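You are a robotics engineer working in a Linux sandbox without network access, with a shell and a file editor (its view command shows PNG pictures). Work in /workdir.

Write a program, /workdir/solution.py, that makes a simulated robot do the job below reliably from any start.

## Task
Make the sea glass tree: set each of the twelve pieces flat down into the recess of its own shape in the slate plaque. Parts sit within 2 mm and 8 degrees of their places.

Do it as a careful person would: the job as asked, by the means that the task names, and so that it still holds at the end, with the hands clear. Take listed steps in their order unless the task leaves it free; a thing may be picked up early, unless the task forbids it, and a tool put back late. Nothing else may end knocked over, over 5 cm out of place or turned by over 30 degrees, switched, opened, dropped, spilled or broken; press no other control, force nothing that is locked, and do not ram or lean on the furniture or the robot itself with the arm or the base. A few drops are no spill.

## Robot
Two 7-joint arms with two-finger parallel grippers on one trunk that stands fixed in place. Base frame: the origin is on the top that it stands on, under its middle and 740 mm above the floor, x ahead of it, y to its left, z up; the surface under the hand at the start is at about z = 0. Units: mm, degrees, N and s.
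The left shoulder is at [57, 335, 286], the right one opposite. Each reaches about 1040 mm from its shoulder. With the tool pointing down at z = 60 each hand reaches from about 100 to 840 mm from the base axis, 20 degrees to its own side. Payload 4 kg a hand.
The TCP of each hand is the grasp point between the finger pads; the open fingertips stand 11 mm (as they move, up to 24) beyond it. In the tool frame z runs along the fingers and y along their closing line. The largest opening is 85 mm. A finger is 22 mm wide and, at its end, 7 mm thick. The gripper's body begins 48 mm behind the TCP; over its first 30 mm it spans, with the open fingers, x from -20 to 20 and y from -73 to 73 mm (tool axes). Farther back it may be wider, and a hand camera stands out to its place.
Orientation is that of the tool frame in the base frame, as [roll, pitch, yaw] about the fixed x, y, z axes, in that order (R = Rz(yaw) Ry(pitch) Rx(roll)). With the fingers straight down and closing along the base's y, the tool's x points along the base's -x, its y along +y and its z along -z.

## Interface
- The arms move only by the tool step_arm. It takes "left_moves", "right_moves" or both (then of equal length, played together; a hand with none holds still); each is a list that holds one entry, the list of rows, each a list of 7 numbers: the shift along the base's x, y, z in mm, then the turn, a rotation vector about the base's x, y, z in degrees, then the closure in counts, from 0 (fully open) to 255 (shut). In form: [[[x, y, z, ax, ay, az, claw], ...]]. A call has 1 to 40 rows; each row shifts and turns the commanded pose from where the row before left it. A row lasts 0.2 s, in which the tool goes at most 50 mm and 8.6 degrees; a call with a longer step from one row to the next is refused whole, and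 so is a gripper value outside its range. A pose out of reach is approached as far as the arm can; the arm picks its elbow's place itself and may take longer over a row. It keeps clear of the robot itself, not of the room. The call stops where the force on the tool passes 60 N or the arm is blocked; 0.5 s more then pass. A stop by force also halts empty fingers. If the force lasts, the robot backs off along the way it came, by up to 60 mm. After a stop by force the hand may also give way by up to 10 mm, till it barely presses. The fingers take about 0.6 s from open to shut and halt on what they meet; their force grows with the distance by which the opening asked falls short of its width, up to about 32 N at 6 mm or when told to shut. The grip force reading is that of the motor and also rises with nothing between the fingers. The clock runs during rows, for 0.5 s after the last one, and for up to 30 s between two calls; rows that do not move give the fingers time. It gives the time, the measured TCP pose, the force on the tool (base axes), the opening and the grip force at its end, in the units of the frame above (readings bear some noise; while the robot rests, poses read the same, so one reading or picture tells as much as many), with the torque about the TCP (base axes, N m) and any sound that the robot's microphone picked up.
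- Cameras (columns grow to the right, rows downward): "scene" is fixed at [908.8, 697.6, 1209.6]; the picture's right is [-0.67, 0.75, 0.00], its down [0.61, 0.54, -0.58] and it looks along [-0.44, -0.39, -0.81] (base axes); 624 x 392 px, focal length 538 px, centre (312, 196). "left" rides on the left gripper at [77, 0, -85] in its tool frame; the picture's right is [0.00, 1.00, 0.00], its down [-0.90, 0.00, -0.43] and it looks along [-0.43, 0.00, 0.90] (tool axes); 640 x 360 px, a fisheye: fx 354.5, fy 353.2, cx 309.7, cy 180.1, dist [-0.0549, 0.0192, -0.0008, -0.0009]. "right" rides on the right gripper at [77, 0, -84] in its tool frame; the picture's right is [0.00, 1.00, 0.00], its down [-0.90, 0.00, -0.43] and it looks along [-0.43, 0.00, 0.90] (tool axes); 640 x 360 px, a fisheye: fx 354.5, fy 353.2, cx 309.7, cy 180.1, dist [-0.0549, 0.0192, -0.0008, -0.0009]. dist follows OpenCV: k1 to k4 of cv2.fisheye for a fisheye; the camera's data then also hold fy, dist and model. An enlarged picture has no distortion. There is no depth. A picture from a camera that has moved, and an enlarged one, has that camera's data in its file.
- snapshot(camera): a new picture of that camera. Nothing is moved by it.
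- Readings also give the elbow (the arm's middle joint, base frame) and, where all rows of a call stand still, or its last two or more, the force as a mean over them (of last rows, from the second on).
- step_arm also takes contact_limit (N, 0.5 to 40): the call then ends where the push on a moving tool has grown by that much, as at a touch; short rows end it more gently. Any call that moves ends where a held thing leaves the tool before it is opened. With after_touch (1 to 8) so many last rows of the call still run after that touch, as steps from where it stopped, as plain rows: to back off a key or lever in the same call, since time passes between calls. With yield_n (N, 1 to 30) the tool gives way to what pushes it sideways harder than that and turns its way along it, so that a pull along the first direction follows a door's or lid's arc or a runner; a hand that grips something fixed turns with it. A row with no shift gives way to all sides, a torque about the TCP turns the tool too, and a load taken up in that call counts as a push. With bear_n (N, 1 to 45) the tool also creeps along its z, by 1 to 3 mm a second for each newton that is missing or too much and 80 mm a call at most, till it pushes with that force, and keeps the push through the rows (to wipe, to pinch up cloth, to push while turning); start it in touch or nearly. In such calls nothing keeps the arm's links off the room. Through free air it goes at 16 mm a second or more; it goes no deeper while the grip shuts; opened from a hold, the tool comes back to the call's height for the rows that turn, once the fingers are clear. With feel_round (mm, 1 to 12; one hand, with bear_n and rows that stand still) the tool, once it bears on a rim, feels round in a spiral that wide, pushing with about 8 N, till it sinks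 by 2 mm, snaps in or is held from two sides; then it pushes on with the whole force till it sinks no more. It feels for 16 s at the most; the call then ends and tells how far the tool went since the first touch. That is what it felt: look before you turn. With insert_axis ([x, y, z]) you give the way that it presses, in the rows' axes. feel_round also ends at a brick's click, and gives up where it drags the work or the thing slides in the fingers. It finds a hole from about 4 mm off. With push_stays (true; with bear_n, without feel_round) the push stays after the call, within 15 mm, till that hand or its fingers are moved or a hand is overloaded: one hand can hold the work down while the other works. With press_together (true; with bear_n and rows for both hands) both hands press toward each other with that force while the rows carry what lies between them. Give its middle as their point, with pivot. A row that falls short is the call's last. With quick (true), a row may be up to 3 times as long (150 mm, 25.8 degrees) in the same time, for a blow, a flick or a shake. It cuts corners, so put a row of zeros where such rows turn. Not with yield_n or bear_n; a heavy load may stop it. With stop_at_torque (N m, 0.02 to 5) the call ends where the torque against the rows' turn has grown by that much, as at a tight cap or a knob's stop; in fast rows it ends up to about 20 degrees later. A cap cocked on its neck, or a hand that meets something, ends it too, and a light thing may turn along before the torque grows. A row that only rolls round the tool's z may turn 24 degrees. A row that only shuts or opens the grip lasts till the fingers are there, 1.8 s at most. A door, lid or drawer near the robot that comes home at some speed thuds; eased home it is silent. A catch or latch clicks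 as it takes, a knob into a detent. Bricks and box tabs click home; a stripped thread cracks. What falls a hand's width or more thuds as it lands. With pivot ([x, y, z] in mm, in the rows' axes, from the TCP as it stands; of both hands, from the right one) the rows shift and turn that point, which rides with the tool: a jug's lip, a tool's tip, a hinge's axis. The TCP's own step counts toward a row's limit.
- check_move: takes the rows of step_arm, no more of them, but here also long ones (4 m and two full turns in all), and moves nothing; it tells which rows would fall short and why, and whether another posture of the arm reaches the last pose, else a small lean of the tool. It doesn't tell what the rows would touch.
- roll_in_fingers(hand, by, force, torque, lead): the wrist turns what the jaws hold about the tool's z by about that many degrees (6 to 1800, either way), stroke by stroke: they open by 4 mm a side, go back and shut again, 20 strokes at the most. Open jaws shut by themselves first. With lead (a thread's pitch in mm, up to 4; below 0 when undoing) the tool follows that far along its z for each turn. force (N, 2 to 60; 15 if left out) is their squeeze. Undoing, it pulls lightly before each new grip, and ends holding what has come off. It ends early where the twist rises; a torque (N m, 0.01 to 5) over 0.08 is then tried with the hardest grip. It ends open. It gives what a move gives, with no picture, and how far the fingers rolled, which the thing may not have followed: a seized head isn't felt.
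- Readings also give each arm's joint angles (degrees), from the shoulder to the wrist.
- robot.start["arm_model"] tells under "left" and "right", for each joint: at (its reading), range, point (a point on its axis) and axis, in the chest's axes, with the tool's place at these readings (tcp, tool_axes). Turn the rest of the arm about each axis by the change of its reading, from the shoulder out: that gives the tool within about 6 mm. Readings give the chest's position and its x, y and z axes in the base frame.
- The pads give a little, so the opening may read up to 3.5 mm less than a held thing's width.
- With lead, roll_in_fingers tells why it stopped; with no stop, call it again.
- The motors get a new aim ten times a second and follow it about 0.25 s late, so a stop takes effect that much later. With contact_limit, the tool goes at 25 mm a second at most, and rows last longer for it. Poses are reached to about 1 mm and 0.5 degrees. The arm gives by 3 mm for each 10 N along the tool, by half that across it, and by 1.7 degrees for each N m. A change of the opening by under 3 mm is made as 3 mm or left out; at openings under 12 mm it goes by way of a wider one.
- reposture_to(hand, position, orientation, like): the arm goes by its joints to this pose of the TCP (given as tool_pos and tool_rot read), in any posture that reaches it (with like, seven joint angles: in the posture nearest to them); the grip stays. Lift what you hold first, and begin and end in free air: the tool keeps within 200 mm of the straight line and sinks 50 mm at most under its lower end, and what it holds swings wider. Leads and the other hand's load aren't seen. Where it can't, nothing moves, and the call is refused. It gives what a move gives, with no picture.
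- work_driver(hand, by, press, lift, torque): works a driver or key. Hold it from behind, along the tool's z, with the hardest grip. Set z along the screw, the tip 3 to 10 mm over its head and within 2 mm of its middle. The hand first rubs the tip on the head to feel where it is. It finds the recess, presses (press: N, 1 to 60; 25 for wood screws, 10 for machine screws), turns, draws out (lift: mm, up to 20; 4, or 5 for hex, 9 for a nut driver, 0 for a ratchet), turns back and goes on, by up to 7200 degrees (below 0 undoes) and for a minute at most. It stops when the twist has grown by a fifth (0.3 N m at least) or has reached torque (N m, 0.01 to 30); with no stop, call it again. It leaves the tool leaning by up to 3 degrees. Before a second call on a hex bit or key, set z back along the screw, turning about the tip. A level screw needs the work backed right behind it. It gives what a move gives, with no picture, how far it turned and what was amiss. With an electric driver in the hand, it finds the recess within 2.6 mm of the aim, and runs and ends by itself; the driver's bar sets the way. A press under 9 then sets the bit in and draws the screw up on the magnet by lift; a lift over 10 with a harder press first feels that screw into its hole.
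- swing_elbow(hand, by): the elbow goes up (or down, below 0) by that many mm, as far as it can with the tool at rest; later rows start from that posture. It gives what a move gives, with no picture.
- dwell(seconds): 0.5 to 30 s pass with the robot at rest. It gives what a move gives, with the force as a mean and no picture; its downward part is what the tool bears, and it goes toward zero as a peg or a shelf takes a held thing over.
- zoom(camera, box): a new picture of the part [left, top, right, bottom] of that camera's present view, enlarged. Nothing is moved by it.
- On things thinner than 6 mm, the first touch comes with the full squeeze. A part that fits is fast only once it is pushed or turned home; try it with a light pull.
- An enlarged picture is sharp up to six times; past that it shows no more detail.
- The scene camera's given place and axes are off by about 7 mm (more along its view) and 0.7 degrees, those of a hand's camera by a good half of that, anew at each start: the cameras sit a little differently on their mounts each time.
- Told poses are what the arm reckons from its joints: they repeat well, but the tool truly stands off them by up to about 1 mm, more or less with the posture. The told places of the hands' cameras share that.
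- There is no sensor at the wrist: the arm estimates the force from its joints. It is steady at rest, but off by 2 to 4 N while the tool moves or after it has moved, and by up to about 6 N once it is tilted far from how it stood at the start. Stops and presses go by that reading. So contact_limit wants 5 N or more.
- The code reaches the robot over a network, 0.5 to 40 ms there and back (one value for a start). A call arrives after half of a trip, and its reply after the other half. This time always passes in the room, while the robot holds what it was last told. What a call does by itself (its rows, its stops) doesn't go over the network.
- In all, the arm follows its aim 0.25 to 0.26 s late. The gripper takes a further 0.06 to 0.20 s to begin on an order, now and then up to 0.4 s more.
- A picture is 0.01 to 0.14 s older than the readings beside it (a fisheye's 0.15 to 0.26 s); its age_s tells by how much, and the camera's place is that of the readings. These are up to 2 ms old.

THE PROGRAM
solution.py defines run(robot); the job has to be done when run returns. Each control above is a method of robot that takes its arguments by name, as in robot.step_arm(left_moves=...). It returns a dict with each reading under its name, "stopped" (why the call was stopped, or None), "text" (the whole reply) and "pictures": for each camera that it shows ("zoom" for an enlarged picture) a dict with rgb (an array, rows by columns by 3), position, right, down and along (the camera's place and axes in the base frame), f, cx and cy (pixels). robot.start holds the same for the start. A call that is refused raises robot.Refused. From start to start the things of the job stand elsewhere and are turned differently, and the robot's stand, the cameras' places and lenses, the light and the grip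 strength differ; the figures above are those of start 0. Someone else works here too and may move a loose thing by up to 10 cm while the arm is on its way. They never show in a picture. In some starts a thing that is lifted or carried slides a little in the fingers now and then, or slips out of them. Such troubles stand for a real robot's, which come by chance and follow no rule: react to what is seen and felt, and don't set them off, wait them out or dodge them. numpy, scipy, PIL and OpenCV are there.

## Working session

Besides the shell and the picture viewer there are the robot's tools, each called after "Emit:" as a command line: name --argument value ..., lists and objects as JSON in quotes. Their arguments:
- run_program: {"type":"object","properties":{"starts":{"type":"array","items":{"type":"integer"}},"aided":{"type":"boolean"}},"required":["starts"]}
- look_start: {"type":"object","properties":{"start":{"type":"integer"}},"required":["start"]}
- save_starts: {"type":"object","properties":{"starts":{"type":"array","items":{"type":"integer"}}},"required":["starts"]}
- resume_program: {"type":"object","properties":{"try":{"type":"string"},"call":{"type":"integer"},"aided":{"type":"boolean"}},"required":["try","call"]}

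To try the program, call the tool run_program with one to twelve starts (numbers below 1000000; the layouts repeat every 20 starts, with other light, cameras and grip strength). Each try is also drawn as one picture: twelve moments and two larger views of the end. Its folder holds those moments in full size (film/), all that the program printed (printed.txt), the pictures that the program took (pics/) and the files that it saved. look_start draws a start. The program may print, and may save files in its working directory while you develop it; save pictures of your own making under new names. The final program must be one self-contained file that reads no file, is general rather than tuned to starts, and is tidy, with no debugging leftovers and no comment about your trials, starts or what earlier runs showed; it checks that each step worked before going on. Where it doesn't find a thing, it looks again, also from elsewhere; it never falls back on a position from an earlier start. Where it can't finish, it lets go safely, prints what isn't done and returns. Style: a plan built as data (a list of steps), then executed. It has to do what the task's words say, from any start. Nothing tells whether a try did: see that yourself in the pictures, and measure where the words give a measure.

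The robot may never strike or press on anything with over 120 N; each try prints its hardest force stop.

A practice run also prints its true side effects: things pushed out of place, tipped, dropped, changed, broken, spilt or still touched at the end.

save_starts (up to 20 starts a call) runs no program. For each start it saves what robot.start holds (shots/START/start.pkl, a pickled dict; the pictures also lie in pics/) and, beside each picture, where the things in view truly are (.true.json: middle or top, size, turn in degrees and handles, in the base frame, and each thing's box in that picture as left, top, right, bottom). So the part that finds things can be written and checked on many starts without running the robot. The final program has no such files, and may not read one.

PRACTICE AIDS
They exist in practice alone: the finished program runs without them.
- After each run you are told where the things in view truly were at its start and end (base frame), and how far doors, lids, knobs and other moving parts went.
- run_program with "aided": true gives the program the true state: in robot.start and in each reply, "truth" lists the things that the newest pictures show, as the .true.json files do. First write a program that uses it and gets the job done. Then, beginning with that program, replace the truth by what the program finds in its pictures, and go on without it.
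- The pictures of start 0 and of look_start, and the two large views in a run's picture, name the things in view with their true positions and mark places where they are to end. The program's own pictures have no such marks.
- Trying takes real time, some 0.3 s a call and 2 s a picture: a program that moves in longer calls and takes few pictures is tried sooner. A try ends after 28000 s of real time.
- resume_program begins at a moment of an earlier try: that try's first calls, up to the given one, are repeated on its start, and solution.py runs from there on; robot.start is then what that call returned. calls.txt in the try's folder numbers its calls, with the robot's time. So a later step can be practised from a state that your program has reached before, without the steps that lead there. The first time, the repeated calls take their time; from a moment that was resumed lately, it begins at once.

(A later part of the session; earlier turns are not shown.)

```bash
cd /workdir; cat src/10_geom.py src/20_things.py src/50_grasps.py
```

```text
# ---------------------------------------------------------------- geometry

X, Y, Z = np.eye(3)


def norm(v):
    return np.linalg.norm(v, axis=-1)


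def unit(v):
    v = np.asarray(v, float)
    return v / np.maximum(norm(v), 1e-12)[..., None]


def pose(position=(0, 0, 0), rotation=np.eye(3)):
    position, rotation = np.asarray(position, float), np.asarray(rotation, float)
    result = np.zeros(np.broadcast_shapes(position.shape[:-1], rotation.shape[:-2]) + (4, 4))
    result[..., :3, :3], result[..., :3, 3], result[..., 3, 3] = rotation, position, 1
    return result


def turn(axis, degrees=1.0):
    """Rotation matrices about an axis; a rotation vector may be given alone."""
    vector = np.asarray(axis, float) * np.asarray(degrees, float)[..., None]
    flat = Rotation.from_rotvec(vector.reshape(-1, 3), degrees=True).as_matrix()
    return flat.reshape(vector.shape + (3,))


def turn_vector(rotation):
    return Rotation.from_matrix(rotation).as_rotvec(degrees=True)


def inverse(frame):
    back = np.swapaxes(frame[..., :3, :3], -1, -2)
    return pose(-(back @ frame[..., :3, 3:])[..., 0], back)


def apply(frame, points):
    return np.asarray(points) @ np.swapaxes(frame[..., :3, :3], -1, -2) + frame[..., None, :3, 3]


def shifted(frame, by):
    return pose(frame[..., :3, 3] + by, frame[..., :3, :3])


def backed(tool, by):
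    """The tool drawn back along its fingers."""
    return shifted(tool, -by * tool[..., :3, 2])


def nudged(frame, change):
    """The frame shifted by change[:3] and turned about its own origin by change[3:]."""
    change = np.asarray(change, float)
    return pose(frame[..., :3, 3] + change[..., :3], turn(change[..., 3:]) @ frame[..., :3, :3])


def difference(start, end):
    """The change that nudges start to end."""
    return np.r_[end[:3, 3] - start[:3, 3], turn_vector(end[:3, :3] @ start[:3, :3].T)]


def near(a, b, mm, degrees):
    change = difference(a, b)
    return norm(change[:3]) <= mm and norm(change[3:]) <= degrees


def angle(a, b):
    return np.degrees(np.arccos(np.clip(np.sum(unit(a) * unit(b), -1), -1, 1)))


def swing(a, b):
    """The rotation vector of the shortest turn from direction a to direction b."""
    return unit(np.cross(a, b) + 1e-9 * X) * angle(a, b)[..., None]


def flat_pose(x, y, z, yaw):
    return pose((x, y, z), turn(Z, yaw))


def yaw_of(frame):
    return np.degrees(np.arctan2(frame[1, 0], frame[0, 0]))


def combinations(*values):
    """One array for each list of values; together they run through all combinations."""
    return np.array(list(itertools.product(*values)), float).T


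# ---------------------------------------------------------------- the things of the job

# The recesses' corners in the plaque's frame. A name begins with the piece's colour.
RECESSES = {
    "yellow star": [(19.1, 112.9), (5.5, 132.9), (-10.5, 130.8), (-17.9, 113.9), (0.0, 93.8)],
    "green tip": [(6.6, 80.6), (-3.3, 86.1), (-23.3, 52.2), (22.4, 51.1)],
    "aqua wedge": [(-9.1, 36.8), (-31.5, 34.7), (-47.4, 9.3), (-12.3, 6.1)],
    "white wedge": [(50.9, 11.1), (49.8, 20.4), (20.2, 36.8), (8.2, 33.5), (8.2, 9.1)],
    "green sail": [(-36.2, -35.8), (-37.3, -4.2), (-47.5, -5.3), (-77.9, -37.9)],
    "blue bar": [(19.7, -13.4), (-20.9, -13.3), (-18.7, -30.8), (20.8, -36.0)],
    "aqua hexagon": [(75.1, -26.3), (64.5, -10.4), (48.7, -6.2), (37.2, -23.9), (39.3, -37.9),
                     (60.3, -39.0)],
    "aqua sail": [(-60.3, -66.7), (-82.1, -50.0), (-106.7, -74.6), (-59.2, -82.0)],
    "white block": [(-11.3, -79.8), (-11.2, -54.4), (-29.3, -52.3), (-42.9, -64.7), (-42.9, -84.0)],
    "green pentagon": [(49.0, -76.7), (41.5, -58.4), (15.6, -55.3), (6.0, -70.3), (20.7, -83.0)],
    "blue sail": [(107.8, -82.0), (78.2, -49.3), (66.3, -53.6), (64.2, -82.0)],
    "brown trunk": [(19.9, -125.9), (12.5, -100.4), (-12.6, -101.4), (-22.2, -127.0)],
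}
PLAQUE_SIZE, BOARD_SIZE = (236, 284, 16), (170, 240, 18)
RECESS_FLOOR, RECESS_LIP = 11.1, 15.0
THICKNESS, CLEARANCE, CORNER_CUT = 12.5, 0.95, 3.25
# A piece's rounded side: (height from its middle, inset from its outline).
PROFILE = ((-6.25, 1.2), (-6.05, 0.6), (-5.55, 0.17), (-4.8, 0.0),
           (4.15, 0.0), (5.2, 0.22), (5.95, 0.8), (6.25, 1.6))


def sides_of(polygon):
    """Outward normals of a counter-clockwise polygon's sides, and their distances."""
    along = unit(np.roll(polygon, -1, 0) - polygon)
    normals = np.c_[along[:, 1], -along[:, 0]]
    return normals, np.sum(normals * polygon, 1)


def inset(polygon, by):
    normals = sides_of(polygon)[0]
    before = np.roll(normals, 1, 0)
    return polygon - by * (normals + before) / (1 + np.sum(normals * before, 1))[:, None]


def side_points(polygon, spacing, skip):
    """Points along a polygon's sides, clear of the corners, and the outward normals there."""
    points, normals = [], []
    for a, b, normal in zip(polygon, np.roll(polygon, -1, 0), sides_of(polygon)[0]):
        length = norm(b - a)
        along = np.linspace(skip, length - skip, max(int((length - 2 * skip) / spacing) + 1, 2))
        points += list(a + along[:, None] * (b - a) / length)
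        normals += [normal] * len(along)
    return np.array(points), np.array(normals)


def at_height(points, z):
    return np.c_[points, np.broadcast_to(z, len(points))]


class Solid:
    """A convex prism: a polygon between two heights in a frame."""

    def __init__(self, polygon, low, high, frame=np.eye(4), normals=None):
        normals = sides_of(polygon)[0] if normals is None else normals
        rotation = frame[:3, :3]
        self.frame = frame
        self.corners = apply(frame, np.r_[at_height(polygon, low), at_height(polygon, high)])
        self.normals = np.r_[at_height(normals, 0), [Z, -Z]] @ rotation.T
        self.offsets = (self.corners @ self.normals.T).max(0)
        self.edges = np.r_[np.cross(self.normals[:-2], rotation[:, 2]), [rotation[:, 2]]]
        self.middle = self.corners.mean(0)
        self.radius = norm(self.corners - self.middle).max()

    def outside(self, points):
        """How far points lie outside; negative inside."""
        return (points @ self.normals.T - self.offsets).max(-1)

    def hides(self, points, eye, margin=0.6):
        rays = eye - points
        start = (points + 2 * unit(rays)) @ self.normals.T - self.offsets - margin
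        slope = rays @ self.normals.T
        crossing = -start / np.where(np.abs(slope) < 1e-9, 1e-9, slope)
        enter = np.where(slope < 0, crossing, 0).max(-1)
        leave = np.where(slope >= 0, crossing, 1).min(-1)
        return np.maximum(enter, 0) < leave


def rectangle(half_x, half_y):
    return np.array([(1, -1), (1, 1), (-1, 1), (-1, -1)], float) * (half_x, half_y)


def slab(frame, size):
    return Solid(rectangle(size[0] / 2, size[1] / 2), -30, size[2], frame)


def post(x, y, radius, height):
    return Solid(radius * turn(Z, np.arange(0, 360, 30))[:, :2, 0], 0, height, pose((x, y, 0)))


ROBOT_FEET = [post(60, 330, 50, 360), post(60, -330, 50, 360), post(0, 0, 60, 360)]
TABLE = Solid(rectangle(2000, 2000), -500, 0)


class Piece:
    """A piece's shape, in a frame at its middle with z out of its upper face."""

    def __init__(self, name):
        self.name, self.colour = name, name.split()[0]
        self.recess = np.array(RECESSES[name])
        moments = cv2.moments(self.recess.astype(np.float32))
        middle = np.array([moments["m10"], moments["m01"]]) / moments["m00"]
        self.seat = pose((*middle, RECESS_FLOOR + THICKNESS / 2))
        self.normals = sides_of(self.recess)[0]
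        corners = inset(self.recess - middle, CLEARANCE)[:, None]
        back, ahead = (unit(np.roll(corners, by, 0) - corners) for by in (1, -1))
        share = np.linspace(0, 1, 5)[:, None]
        curves = corners + CORNER_CUT * ((1 - share) ** 2 * back + share ** 2 * ahead)
        spokes = unit(share * ahead - (1 - share) * back)[..., ::-1] * (1, -1)
        self.outline, self.tips = curves.reshape(-1, 2), curves[:, 2]
        self.rim = side_points(inset(self.recess - middle, CLEARANCE + 0.5), 1, 2)
        self.facets = np.r_[self.normals, spokes[:, 2]]
        self.skin = np.concatenate([at_height((curves - by * spokes).reshape(-1, 2), z)
                                    for z, by in PROFILE])

    def solid(self, frame):
        return Solid(self.outline, -THICKNESS / 2, THICKNESS / 2, frame, self.facets)


PIECES = [Piece(name) for name in RECESSES]

# The gripper: the pads' half width and length, and the shape of the rest.
PAD_HALF, PAD_LENGTH = 11.0, 37.5


def tip_depth(width):
    """How far the fingertips stand beyond the TCP at this opening."""
    return np.sqrt(57.0 ** 2 - ((np.asarray(width) - 11.9) / 2) ** 2) - 32.2


def hand_boxes(shut, wide):
    """Boxes (lowest corners, highest corners) in the tool frame that hold the hand while its
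    opening goes from shut to wide. The two pads come first, then the rest of the fingers."""
    shut, wide = np.broadcast_arrays(np.asarray(shut, float), np.asarray(wide, float))
    tip, inner, outer, same = tip_depth(shut), shut / 2, wide / 2, np.ones_like(shut)
    boxes = []
    for half, near_side, far_side, first, last in ((PAD_HALF, 0, 7.5, 0, PAD_LENGTH),
                                                   (8, 7, 14.5, 5, 40), (15, 1, 33, 38, 58)):
        for sign in (1, -1):
            sides = np.sort([sign * (inner + near_side), sign * (outer + far_side)], 0)
            boxes.append([(-half * same, sides[0], tip_depth(wide) - last),
                          (half * same, sides[1], tip - first)])
    reach = np.minimum(outer + 48, 75)
    boxes.append([(-20 * same, -reach, -90 * same), (20 * same, reach, tip - 56)])
    for low, high in (((-56, -40, -135), (40, 40, -72)), ((40, -23, -115), (98, 23, -72)),
                      ((-47, -47, -310), (47, 47, -130)), ((0, -48, -165), (78, 48, -120))):
        boxes.append([[value * same for value in corner] for corner in (low, high)])
    return np.moveaxis(np.array(boxes), (1, 0, 2), (0, -2, -1))


def hand_solids(tool, width, gap=0.0):
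    solids = []
    for low, high in zip(*hand_boxes(width, width + 2 * gap)):
        polygon = rectangle(*(high - low)[:2] / 2) + (low + high)[:2] / 2
        solids.append(Solid(polygon, low[2], high[2], tool))
    return solids


def lowest(tools, boxes):
    """The height of the hand's lowest point at each tool pose."""
    up = tools[..., None, 2, :3]
    return tools[..., 2, 3] + np.minimum(boxes[0] * up, boxes[1] * up).sum(-1).min(-1)


def clearance(tools, boxes, solids, enough=8.0):
    """How far the hand at least stays from the solids at each tool pose, up to enough."""
    shape = (len(tools), *boxes.shape[-2:])
    middle, half = (np.broadcast_to((boxes[1] + sign * boxes[0]) / 2, shape) for sign in (1, -1))
    back, room = inverse(tools), np.full(len(tools), enough)
    for solid in solids:
        away = norm(np.maximum(np.abs(apply(back, [solid.middle]) - middle) - half, 0)).min(1)
        close = np.flatnonzero((away < solid.radius + enough) & (room > 0))
        if len(close) == 0:
            continue
        rotations = tools[close, :3, :3]
        crossed = unit(np.cross((solid.edges @ rotations)[:, :, None], np.eye(3)))
        axes = [np.broadcast_to(np.eye(3), rotations.shape), solid.normals @ rotations,
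                crossed.reshape(len(close), -1, 3)]
        axes = np.concatenate(axes, 1).swapaxes(1, 2)
        heights = apply(back[close], solid.corners) @ axes
        centres = middle[close] @ axes
        gaps = np.maximum(centres - heights.max(1)[:, None], heights.min(1)[:, None] - centres)
        room[close] = np.minimum(room[close], (gaps - half[close] @ np.abs(axes)).max(2).min(1))
    return room


# ---------------------------------------------------------------- ways to hold a piece


@dataclass
class Grasps:
    """Tool poses in a piece's frame, with the width held and how unsure each hold is."""
    tools: np.ndarray
    widths: np.ndarray
    flaws: np.ndarray

    def __getitem__(self, which):
        which = np.atleast_1d(which)
        return Grasps(self.tools[which], self.widths[which], self.flaws[which])

    def boxes(self, gap):
        """The hand's boxes as its fingers go from the piece to gap mm off it."""
        return hand_boxes(self.widths, self.widths + 2 * gap)


def grasps_at(centre, closing, approach, shift, depth, width, flaws):
    """Grasps whose fingertips go depth beyond a centre, with the pads shifted aside."""
    closing = np.broadcast_to(closing, approach.shape)
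    aside = np.cross(closing, approach)
    places = centre + shift[:, None] * aside + (depth - tip_depth(width))[:, None] * approach
    tools = pose(places, np.stack([aside, closing, approach], -1))
    return Grasps(tools, np.full(len(tools), width), flaws)[np.isfinite(flaws)]


def edge_grasps(piece, closing):
    """Grasps across the piece's rim, the pads closing along this direction in its plane."""
    across = np.cross(closing, Z)
    along, aside = piece.outline @ closing[:2], piece.outline @ across[:2]
    spans = [aside[sign * along > (sign * along).max() - 0.03] for sign in (1, -1)]
    low, high = max(span.min() for span in spans), min(span.max() for span in spans)
    width, middle = np.ptp(along), (low + high) / 2
    skew = np.degrees(np.arctan2(max(low - high, 0), width))
    backing = max(min(middle - span.min(), span.max() - middle) for span in spans)
    flaw = 0.8 * np.clip(1 - backing / 2.5, 0, 1) + (skew / 12) ** 2
    tilt, shift, depth = combinations(range(-180, 180, 15), (-7, -3.5, 0, 3.5, 7),
                                      (-0.7, 0.8, 2.2, 4.5, 8))
    approach = turn(closing, tilt) @ -Z
    heights = np.arange(-5.25, 4.8, 0.25)
    covers, offsets = [], []
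    for sign in (1, -1):
        line = sign * max(low - high, 0) / 2 * across + heights[:, None] * Z
        sideways = np.abs(np.cross(closing, approach) @ line.T - shift[:, None])
        covered = (sideways < PAD_HALF - 2) & (approach @ line.T < depth[:, None])
        covers.append(0.25 * covered.sum(1))
        offsets.append((sideways * covered).sum(1) / np.maximum(covered.sum(1), 1))
    cover = np.min(covers, 0)
    flaws = (flaw + 0.45 * np.maximum(5.5 - cover, 0) + 0.03 * np.maximum(8 - cover, 0)
             + (np.max(offsets, 0) / 11) ** 2 + 0.6 * np.abs(approach @ across))
    flaws[(cover < 3) | (skew > 24)] = np.inf
    centre = (along.max() + along.min()) / 2 * closing + middle * across
    return grasps_at(centre, closing, approach, shift, depth, width, flaws)


def face_grasps(piece):
    """Grasps with a pad on each of the piece's faces."""
    points = combinations(range(-30, 31), range(-30, 31), [0]).T
    points = points[piece.solid(np.eye(4)).outside(points) < -2]
    heading, shift, depth = combinations(range(0, 360, 10), (-8, -4, 0, 4, 8), (-6, -3, 0, 3, 7))
    approach = turn(Z, heading) @ X
    covered = ((np.abs(np.cross(Z, approach) @ points.T - shift[:, None]) < PAD_HALF - 1)
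               & (approach @ points.T < depth[:, None] - 1))
    area = covered.sum(1)
    flaws = np.maximum(150 - area, 0) / 90 + norm(covered @ points) / np.maximum(area, 1) / 25
    flaws[area < 40] = np.inf
    return grasps_at(np.zeros(3), Z, approach, shift, depth, THICKNESS, flaws)


def pressing_tools(point):
    """Tool poses with the shut fingertips on a level face near a point, and how unsure each is."""
    x, y, yaw, lean, about = combinations((-5, 0, 5), (-5, 0, 5), range(0, 360, 15),
                                          (-40, -20, 0, 20, 40), (0, 1))
    rotations = turn(Z, yaw) @ TOOL_DOWN @ turn(np.eye(3)[about.astype(int)], lean)
    touching = -np.sign(rotations[:, 2].round(2)) * (PAD_HALF - 1, 6, tip_depth(0))
    places = point + at_height(np.c_[x, y], 0) - np.einsum("nij,nj->ni", rotations, touching)
    return pose(places, rotations), np.hypot(x, y) / 4 + np.abs(lean) / 20


@functools.lru_cache(maxsize=2)
def all_grasps(piece):
    closings = np.r_[at_height(piece.normals, 0), turn(Z, np.arange(0, 180, 7.5)) @ X]
    parts = [edge_grasps(piece, closing) for closing in closings] + [face_grasps(piece)]
    tools, widths, flaws = (np.concatenate([getattr(part, name) for part in parts])
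                            for name in ("tools", "widths", "flaws"))
    turned_round = tools @ flat_pose(0, 0, 0, 180)
    return Grasps(np.r_[tools, turned_round], np.tile(widths, 2), np.tile(flaws, 2))
```

```bash
cd /workdir; cat src/60_scene.py src/35_chart.py
```

```text
# ---------------------------------------------------------------- choosing what to do

APPROACH_GAP, RELEASE_GAP = 3.0, 2.5    # mm between each pad and the piece
HOVER = 45                              # mm from which a hand looks before it goes in
LAY_COST, HANDOVER_COST, UPSIDE_DOWN_COST = 3.0, 4.0, 9.0
FLIPPED = pose(rotation=turn(X, 180))


def tightness(room):
    return np.where(room < 0.6, np.inf, 0.5 * np.maximum(3 - room, 0))


def strain(ease):
    return np.where(ease < 2, np.inf, ((25 - ease) / 18) ** 2)


def reach_strain(arm, *stages, spare=0):
    """The cost of the least comfortable of some stages of a move, for each way to make it."""
    return strain(np.min([comfort(arm.side, tools) for tools in stages], 0) - spare)


def crowding(arm, tools):
    """The cost of coming near the robot's own feet, most of all that of the other arm."""
    room = clearance(tools, hand_boxes(30, 50), ROBOT_FEET, 45)
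    across = norm(tools[:, :2, 3] - SHOULDER[:2] * (1, -arm.sign))
    return ((45 - room) / 25) ** 2 + np.maximum(220 - across, 0) / 30


def repetition(arm, tools, frame, tried):
    """The cost of tool poses in a piece's frame for being like those tried on it before;
    less where it has moved since."""
    costs = np.zeros(len(tools))
    for other, then, tool in tried:
        alike = np.maximum(1 - np.abs(tools - inverse(then) @ tool)[:, :3, :3].max((1, 2)) / 0.7, 0)
        weight = 1 if near(then, frame, 6, 15) else 0.4
        costs += weight * (0.5 + 3 * alike if other is arm else 1.5 * alike)
    return costs


def drop_heights(frame, grasps, level):
    """How far above a resting frame the piece must be let go, for the hand to clear a level."""
    return np.maximum(level + 0.5 - lowest(frame @ grasps.tools, grasps.boxes(RELEASE_GAP)), 0)


def lay_costs(grasps):
    """What it takes to finish by way of laying the piece flat, face up or else face down."""
    up, down = (drop_heights(frame, grasps, -THICKNESS / 2) for frame in (np.eye(4), FLIPPED))
    costs = np.where(up < 3, 0.5 * up, np.where(down < 3, UPSIDE_DOWN_COST + 0.5 * down, np.inf))
    return LAY_COST + costs + np.maximum(0.75 - np.abs(grasps.tools[:, 2, 2]), 0) * 4


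def laying_frame(piece, grasp):
    """How a held piece is let go over the origin: face up, face down, or else as it hangs."""
    for rotation in (np.eye(3), FLIPPED[:3, :3], TOOL_DOWN @ grasp.tools[0, :3, :3].T):
        frame = pose(-Z * (piece.skin @ rotation[2]).min(), rotation)
        drop = drop_heights(frame, grasp, 0)[0]
        if drop < 3:
            break
    return shifted(frame, Z * drop)


class Scene:
    """Where things are, and what moves that leaves open."""

    def __init__(self):
        self.table = self.plaque = None
        self.boards = []
        self.loose = {}
        self.seated = set()

    def seat_of(self, piece):
        return self.plaque @ piece.seat

    def supports(self):
        """The table, the plaque and the boards, in this order."""
        boards = [slab(board, BOARD_SIZE) for board in self.boards]
        return [TABLE, slab(self.plaque, PLAQUE_SIZE), *boards]

    def pieces(self, skip=None):
        frames = {**self.loose, **{piece: self.seat_of(piece) for piece in self.seated}}
        return [piece.solid(frame) for piece, frame in frames.items() if piece is not skip]

    def obstacles(self, skip=None):
        return self.supports() + ROBOT_FEET + self.pieces(skip)

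    def offset_in_recess(self, views, piece):
        """How far aside views from several sides show a piece on the floor of its recess;
        infinitely far where they do not show it lying flat in there."""
        seat, solids = self.seat_of(piece), self.supports()[1:2] + self.pieces(piece)
        fit = fit_piece(views, piece, seat, solids, reaches=(2, 1.5, 1.2, 1.2))
        off = difference(seat, fit.frame)
        flat = abs(off[2]) < 1.6 and norm(off[3:5]) < 4 and abs(off[5]) < 7
        return off[:2] if flat and fit.error < PASSABLE else np.full(2, np.inf)

    def pick_costs(self, arm, piece, grasps, frame):
        """What it takes to pick up a piece that lies in this frame, by each of these grasps."""
        tools = frame @ grasps.tools
        costs = grasps.flaws + (angle(tools[:, :3, 2], -Z) / 50) ** 2
        costs[(costs >= 6) | (lowest(tools, grasps.boxes(APPROACH_GAP)) < 1)] = np.inf
        left = np.flatnonzero(np.isfinite(costs))
        boxes = grasps[left].boxes(APPROACH_GAP)
        costs[left] += tightness(clearance(tools[left], boxes, self.obstacles(piece), 3))
        left = np.flatnonzero(np.isfinite(costs))
        if len(left):
            tools = tools[left]
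            costs[left] += reach_strain(arm, tools, backed(tools, HOVER), shifted(tools, Z * HOVER))
            costs[left] += crowding(arm, tools)
        return costs

    def seat_costs(self, arm, piece, grasps):
        """What it takes to set a piece into its recess, by each of these grasps."""
        frame = self.seat_of(piece)
        drops = drop_heights(frame, grasps, PLAQUE_SIZE[2])
        costs = np.where(drops < 2.6, 1.5 * grasps.flaws + 0.4 * drops, np.inf)
        left = np.flatnonzero(np.isfinite(costs))
        if len(left):
            tools = shifted(frame @ grasps.tools[left], drops[left, None] * Z)
            others = self.supports()[2:] + ROBOT_FEET + self.pieces(piece)
            room = clearance(tools, grasps[left].boxes(RELEASE_GAP), others, 3)
            costs[left] += 0.5 * tightness(room + 0.5) + crowding(arm, tools)
            costs[left] += reach_strain(arm, tools, shifted(tools, Z * HOVER))
        return costs

    def finish_costs(self, arm, piece, grasps):
        return np.minimum(self.seat_costs(arm, piece, grasps), lay_costs(grasps))

    def takings(self, arm, piece):
        """The grasps with which an arm could take a piece over and go on, with their costs."""
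        grasps = all_grasps(piece)
        grasps = grasps[(grasps.tools[:, 2, 2] < -0.8) & (grasps.flaws < 2.2)]
        costs = grasps.flaws + self.finish_costs(arm, piece, grasps)
        order = np.argsort(costs)[:700]
        return grasps[order], costs[order]

    @staticmethod
    def handovers(grasp, takings, takings_costs):
        """The cost of each taking from a hand that holds the piece by this grasp."""
        giver = hand_solids(grasp.tools[0], grasp.widths[0], RELEASE_GAP)
        room = clearance(takings.tools, takings.boxes(APPROACH_GAP), giver, 4)
        return HANDOVER_COST + grasp.flaws[0] + takings_costs + tightness(room - 0.5)

    def best_pick(self, arms, piece, tried):
        """The least cost at which a loose piece gets home, and the arm and grasp to begin with."""
        grasps, frame = all_grasps(piece), self.loose[piece]
        best, options = (np.inf, None, None), []
        for arm, other in (arms, arms[::-1]):
            costs = self.pick_costs(arm, piece, grasps, frame)
            costs += 0.002 * np.maximum(-arm.sign * (frame - self.plaque)[1, 3], 0)
            costs += repetition(arm, grasps.tools, frame, tried)
            left = np.flatnonzero(np.isfinite(costs))
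            if len(left):
                totals = costs[left] + self.finish_costs(arm, piece, grasps[left])
                if totals.min() < best[0]:
                    best = (totals.min(), arm, grasps[left[totals.argmin()]])
                options += [(costs[i], arm, other, grasps[i]) for i in left]
        takings = functools.cache(lambda arm: self.takings(arm, piece))
        options.sort(key=lambda option: option[0] + option[3].flaws[0])
        for cost, arm, other, grasp in options[:240]:
            least = cost + grasp.flaws[0] + HANDOVER_COST
            if least >= best[0]:
                break
            theirs, costs = takings(other)
            worth = least + costs < best[0]
            if worth.any():
                total = cost + self.handovers(grasp, theirs[worth], costs[worth]).min()
                if total < best[0]:
                    best = (total, arm, grasp)
        return best

    def free_slides(self, piece):
        """Shifts by which a loose piece can slide on its support without meeting anything."""
        frame, obstacles = self.loose[piece], self.obstacles(piece)
        skin = apply(shifted(frame, 2 * Z), piece.skin)

        def room(shift):
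            return min(solid.outside(skin + shift).min() for solid in obstacles)

        least, level, slides = min(room(0), 1.5) - 0.2, level_at(frame[:3, 3], obstacles[:4]), []
        for way in turn(Z, np.arange(0, 360, 15) + yaw_of(self.plaque)) @ X:
            for distance in range(3, 151, 3):
                place = frame[:3, 3] + (distance + 8) * way
                if (room(distance * way) < least or level_at(place, obstacles[:4]) != level
                        or not self.table[norm(GRID - place[:2]) < CELL].any()):
                    break
                if distance in (6, 12, 24, 48, 96, 150):
                    slides.append(distance * way)
        return slides

    def best_drag(self, arms, piece, tried):
        """The arm, piece, tool pose on top of it and shift that best bare it to the fingers."""
        frame, obstacles = self.loose[piece], self.obstacles(piece)

        def cost_after(slide):
            there = shifted(frame, slide)
            costs = [self.pick_costs(arm, piece, all_grasps(piece), there) for arm in arms]
            return np.min(costs, initial=8) + norm(slide) / 100

        tools, flaws = pressing_tools(np.r_[frame[:2, 3], apply(frame, piece.skin)[:, 2].max()])
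        flaws = [flaws + crowding(arm, tools) + reach_strain(arm, backed(tools, HOVER))
                 + repetition(arm, inverse(frame) @ tools, frame, tried) for arm in arms]
        for slide in sorted(self.free_slides(piece), key=cost_after)[:12]:
            stages = [shifted(tools, share * slide) for share in np.linspace(0, 1, 5)]
            room = np.min([clearance(stage, hand_boxes(0, 0), obstacles, 3) for stage in stages], 0)
            costs = np.add(flaws, [reach_strain(arm, stages[-1]) for arm in arms]) + tightness(room)
            if np.isfinite(costs.min()):
                arm, tool = np.unravel_index(costs.argmin(), costs.shape)
                return arms[arm], piece, tools[tool], slide
        return None

    def free_spots(self, arm):
        """Frames in which the held piece could be let go on a board, the best first."""
        x, y, yaw = combinations(range(-50, 51, 25), range(-80, 81, 20), range(0, 360, 20))
        spots = pose(at_height(np.c_[x, y], BOARD_SIZE[2]), turn(Z, yaw))
        spots = np.concatenate([board @ spots for board in self.boards])
        spots = spots @ laying_frame(arm.piece, arm.grasp)
        tools, others = spots @ arm.grasp.tools[0], self.pieces(arm.piece)
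        costs = reach_strain(arm, tools) + norm(spots[:, :2, 3] - (380, 120 * arm.sign)) / 200
        costs += np.nan_to_num(np.abs(joint_angles(arm.side, tools)[:, 6] - arm.joints[6])) / 200
        for solid in others:
            away = norm(spots[:, :3, 3] - solid.middle)
            costs += np.where(away < 54, np.inf, np.maximum(80 - away, 0) / 12)
        costs += tightness(clearance(tools, arm.grasp.boxes(APPROACH_GAP), ROBOT_FEET + others))
        return [spots[i] for i in np.argsort(costs)[:60:6] if np.isfinite(costs[i])]


def meeting_frames(giver, taker, taking):
    """Frames of the piece in which the two hands could meet, the best first."""
    places = combinations((400, 480), (-70, 0, 70), (170, 250)).T
    frames = pose(places[:, None], TRIAL_ROTATIONS).reshape(-1, 4, 4)
    gives, takes = frames @ giver.grasp.tools[0], frames @ taking.tools[0]
    apart = (takes - gives)[:, 1, 2] * giver.sign
    height = np.minimum(*(lowest(tools, hand_boxes(10, 60)) for tools in (gives, takes)))
    upward = np.maximum(gives[:, 2, 2], takes[:, 2, 2])
    left = np.flatnonzero((apart > 0.8) & (upward < 0.3) & (height > TRAVEL_HEIGHT))
    frames, gives, takes = frames[left], gives[left], takes[left]
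    costs = frames[:, 2, 3] / 400 - 0.5 * apart[left]
    for arm, tools in ((giver, gives), (taker, takes)):
        twists = np.abs(joint_angles(arm.side, tools)[:, [2, 4, 6]]) / (150, 200, 400)
        costs += reach_strain(arm, tools, backed(tools, 2 * HOVER), spare=3)
        costs += np.nan_to_num(twists, nan=9).sum(1)
    return [frames[i] for i in np.argsort(costs)[:40:5] if np.isfinite(costs[i])]


def viewpoints(arm, point, solids, distance):
    """Tool poses from which the arm's camera sees a point, the directions they look from,
    and what each costs."""
    all_round = range(0, 360, 30)
    tilt, heading, roll, aiming = combinations((14, 38), all_round, all_round, (0.45, 1))
    sights = turn(Z, heading) @ turn(Y, tilt) @ Z
    axes = unit(-aiming[:, None] * sights - (1 - aiming[:, None]) * Z)
    tools = camera_pose(point + distance * sights, axes, roll)
    costs = 2 * reach_strain(arm, tools, spare=4)
    costs[np.sum(sights * (tools @ MOUNT)[:, :3, 1], 1) < -0.05] = np.inf
    costs[clearance(tools, hand_boxes(10, WIDEST), solids, 25) < 25] = np.inf
    for solid in solids:
        costs += [3 * solid.hides(point[None], point + distance * sight)[0] for sight in sights]
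    usable = np.isfinite(costs)
    return tools[usable], sights[usable], costs[usable]


# ---------------------------------------------------------------- searching the table

CELL = 3
GRID = np.stack(np.meshgrid(np.arange(0, 720, CELL), np.arange(-690, 690, CELL), indexing="ij"), -1)


def chart(view, height):
    """The view's tones as seen from straight above, and where it sees the table."""
    points = np.dstack([GRID, np.full(GRID.shape[:2], height)])
    return tones_of(view.sample(points)), view.sees(points, margin=4)


def blend(layers, seen):
    """The mean of charted layers; its median stands in where nothing is seen."""
    count = np.sum(seen, 0)
    mean = np.sum(np.multiply(layers, seen), 0) / np.maximum(count, 1)
    return np.where(count > 0, mean, np.median(mean[count > 0])).astype(np.float32)


def match_shape(image, layers, yaws, count):
    """The level frames where a pattern best matches; layers are its (polygon, value) pairs."""
    half = int(max(norm(polygon).max() for polygon, _ in layers) / CELL) + 1
    padded = np.pad(image, half, constant_values=np.median(image))
    scores = []
    for yaw in yaws:
        pattern = np.full((2 * half + 1,) * 2, np.nan, np.float32)
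        for polygon, value in layers:
            cells = (polygon @ turn(Z, yaw)[:2, :2].T)[:, ::-1] / CELL + half
            cv2.fillConvexPoly(pattern, np.round(cells * 16).astype(np.int32), value, shift=4)
        pattern = np.nan_to_num(pattern - np.nanmean(pattern))
        scores.append(cv2.matchTemplate(padded, pattern, cv2.TM_CCORR))
    scores, frames = np.array(scores), []
    for _ in range(count):
        which, *cell = np.unravel_index(scores.argmax(), scores.shape)
        place = GRID[tuple(cell)]
        frames.append(flat_pose(*place, 0, yaws[which]))
        scores[:, norm(GRID - place) < 160] = -np.inf
    return frames


def table_cells(warmth):
    """The cells within the hull of the largest cool-toned region."""
    labels = ndimage.label(ndimage.binary_opening(warmth < 0.1, iterations=4))[0]
    cells = np.argwhere(labels == np.bincount(labels[labels > 0]).argmax())
    hull = cv2.convexHull(cells[:, ::-1].astype(np.int32))
    filled = cv2.fillConvexPoly(np.zeros(warmth.shape, np.uint8), hull, 1)
    return ndimage.binary_erosion(filled, iterations=7)


def spot_furniture(views):
    """The table's cells, a rough frame of the dark plaque and those of the two wooden boards."""
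    tones, seen = zip(*(chart(view, PLAQUE_SIZE[2]) for view in views))
    light, red, blue = np.moveaxis(np.array(tones), -1, 0)
    light, warmth = blend(light, seen), blend(np.clip(red - blue, 0, 0.3), seen)
    detail = np.tanh(3 * (light - cv2.GaussianBlur(light, (0, 0), 25 / CELL)))
    outline = rectangle(PLAQUE_SIZE[0] / 2, PLAQUE_SIZE[1] / 2)
    pattern = [(outline, 0)] + [(piece.recess, 1) for piece in PIECES]
    plaque = match_shape(detail, pattern, np.arange(0, 360, 3), 1)[0]
    outline = rectangle(BOARD_SIZE[0] / 2, BOARD_SIZE[1] / 2)
    pattern = [(inset(outline, -25), 0), (outline, 1)]
    table = table_cells(np.where(np.any(seen, 0), warmth, 1))
    return table, plaque, match_shape(warmth * table, pattern, np.arange(0, 180, 2), 2)


def disc(mm):
    return cv2.getStructuringElement(cv2.MORPH_ELLIPSE, (int(mm / CELL) // 2 * 2 + 1,) * 2)


def spot_colours(views, height):
    """For each colour, a map of how much a patch of a piece's size stands out in it."""
    tones, seen = zip(*(chart(view, height) for view in views))
    maps = {}
    for colour in {piece.colour for piece in PIECES}:
        layers = []
        for layer, visible in zip(tones, seen):
            score = likeness(layer, colour)
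            score = np.where(visible, score, np.median(score[visible]))
            score = np.clip(60 + 340 * score, 0, 255).astype(np.uint8)
            ground = cv2.dilate(cv2.medianBlur(score, 75 // CELL // 2 * 2 + 1), disc(48))
            excess = cv2.subtract(cv2.morphologyEx(score, cv2.MORPH_OPEN, disc(10)), ground) / 340
            layers.append(cv2.GaussianBlur(excess, (0, 0), 6 / CELL))
        strength = blend(np.sqrt(layers), seen) ** 2
        maps[colour] = strength * np.minimum(np.sum(seen, 0) / 2, 1)
    return maps


def peaks(strength, count):
    """The strongest places of a map, a piece's size apart."""
    strength, places = strength.copy(), []
    for _ in range(count):
        cell = np.unravel_index(strength.argmax(), strength.shape)
        places.append(GRID[cell])
        strength[norm(GRID - GRID[cell]) < 30] = 0
    return places
```

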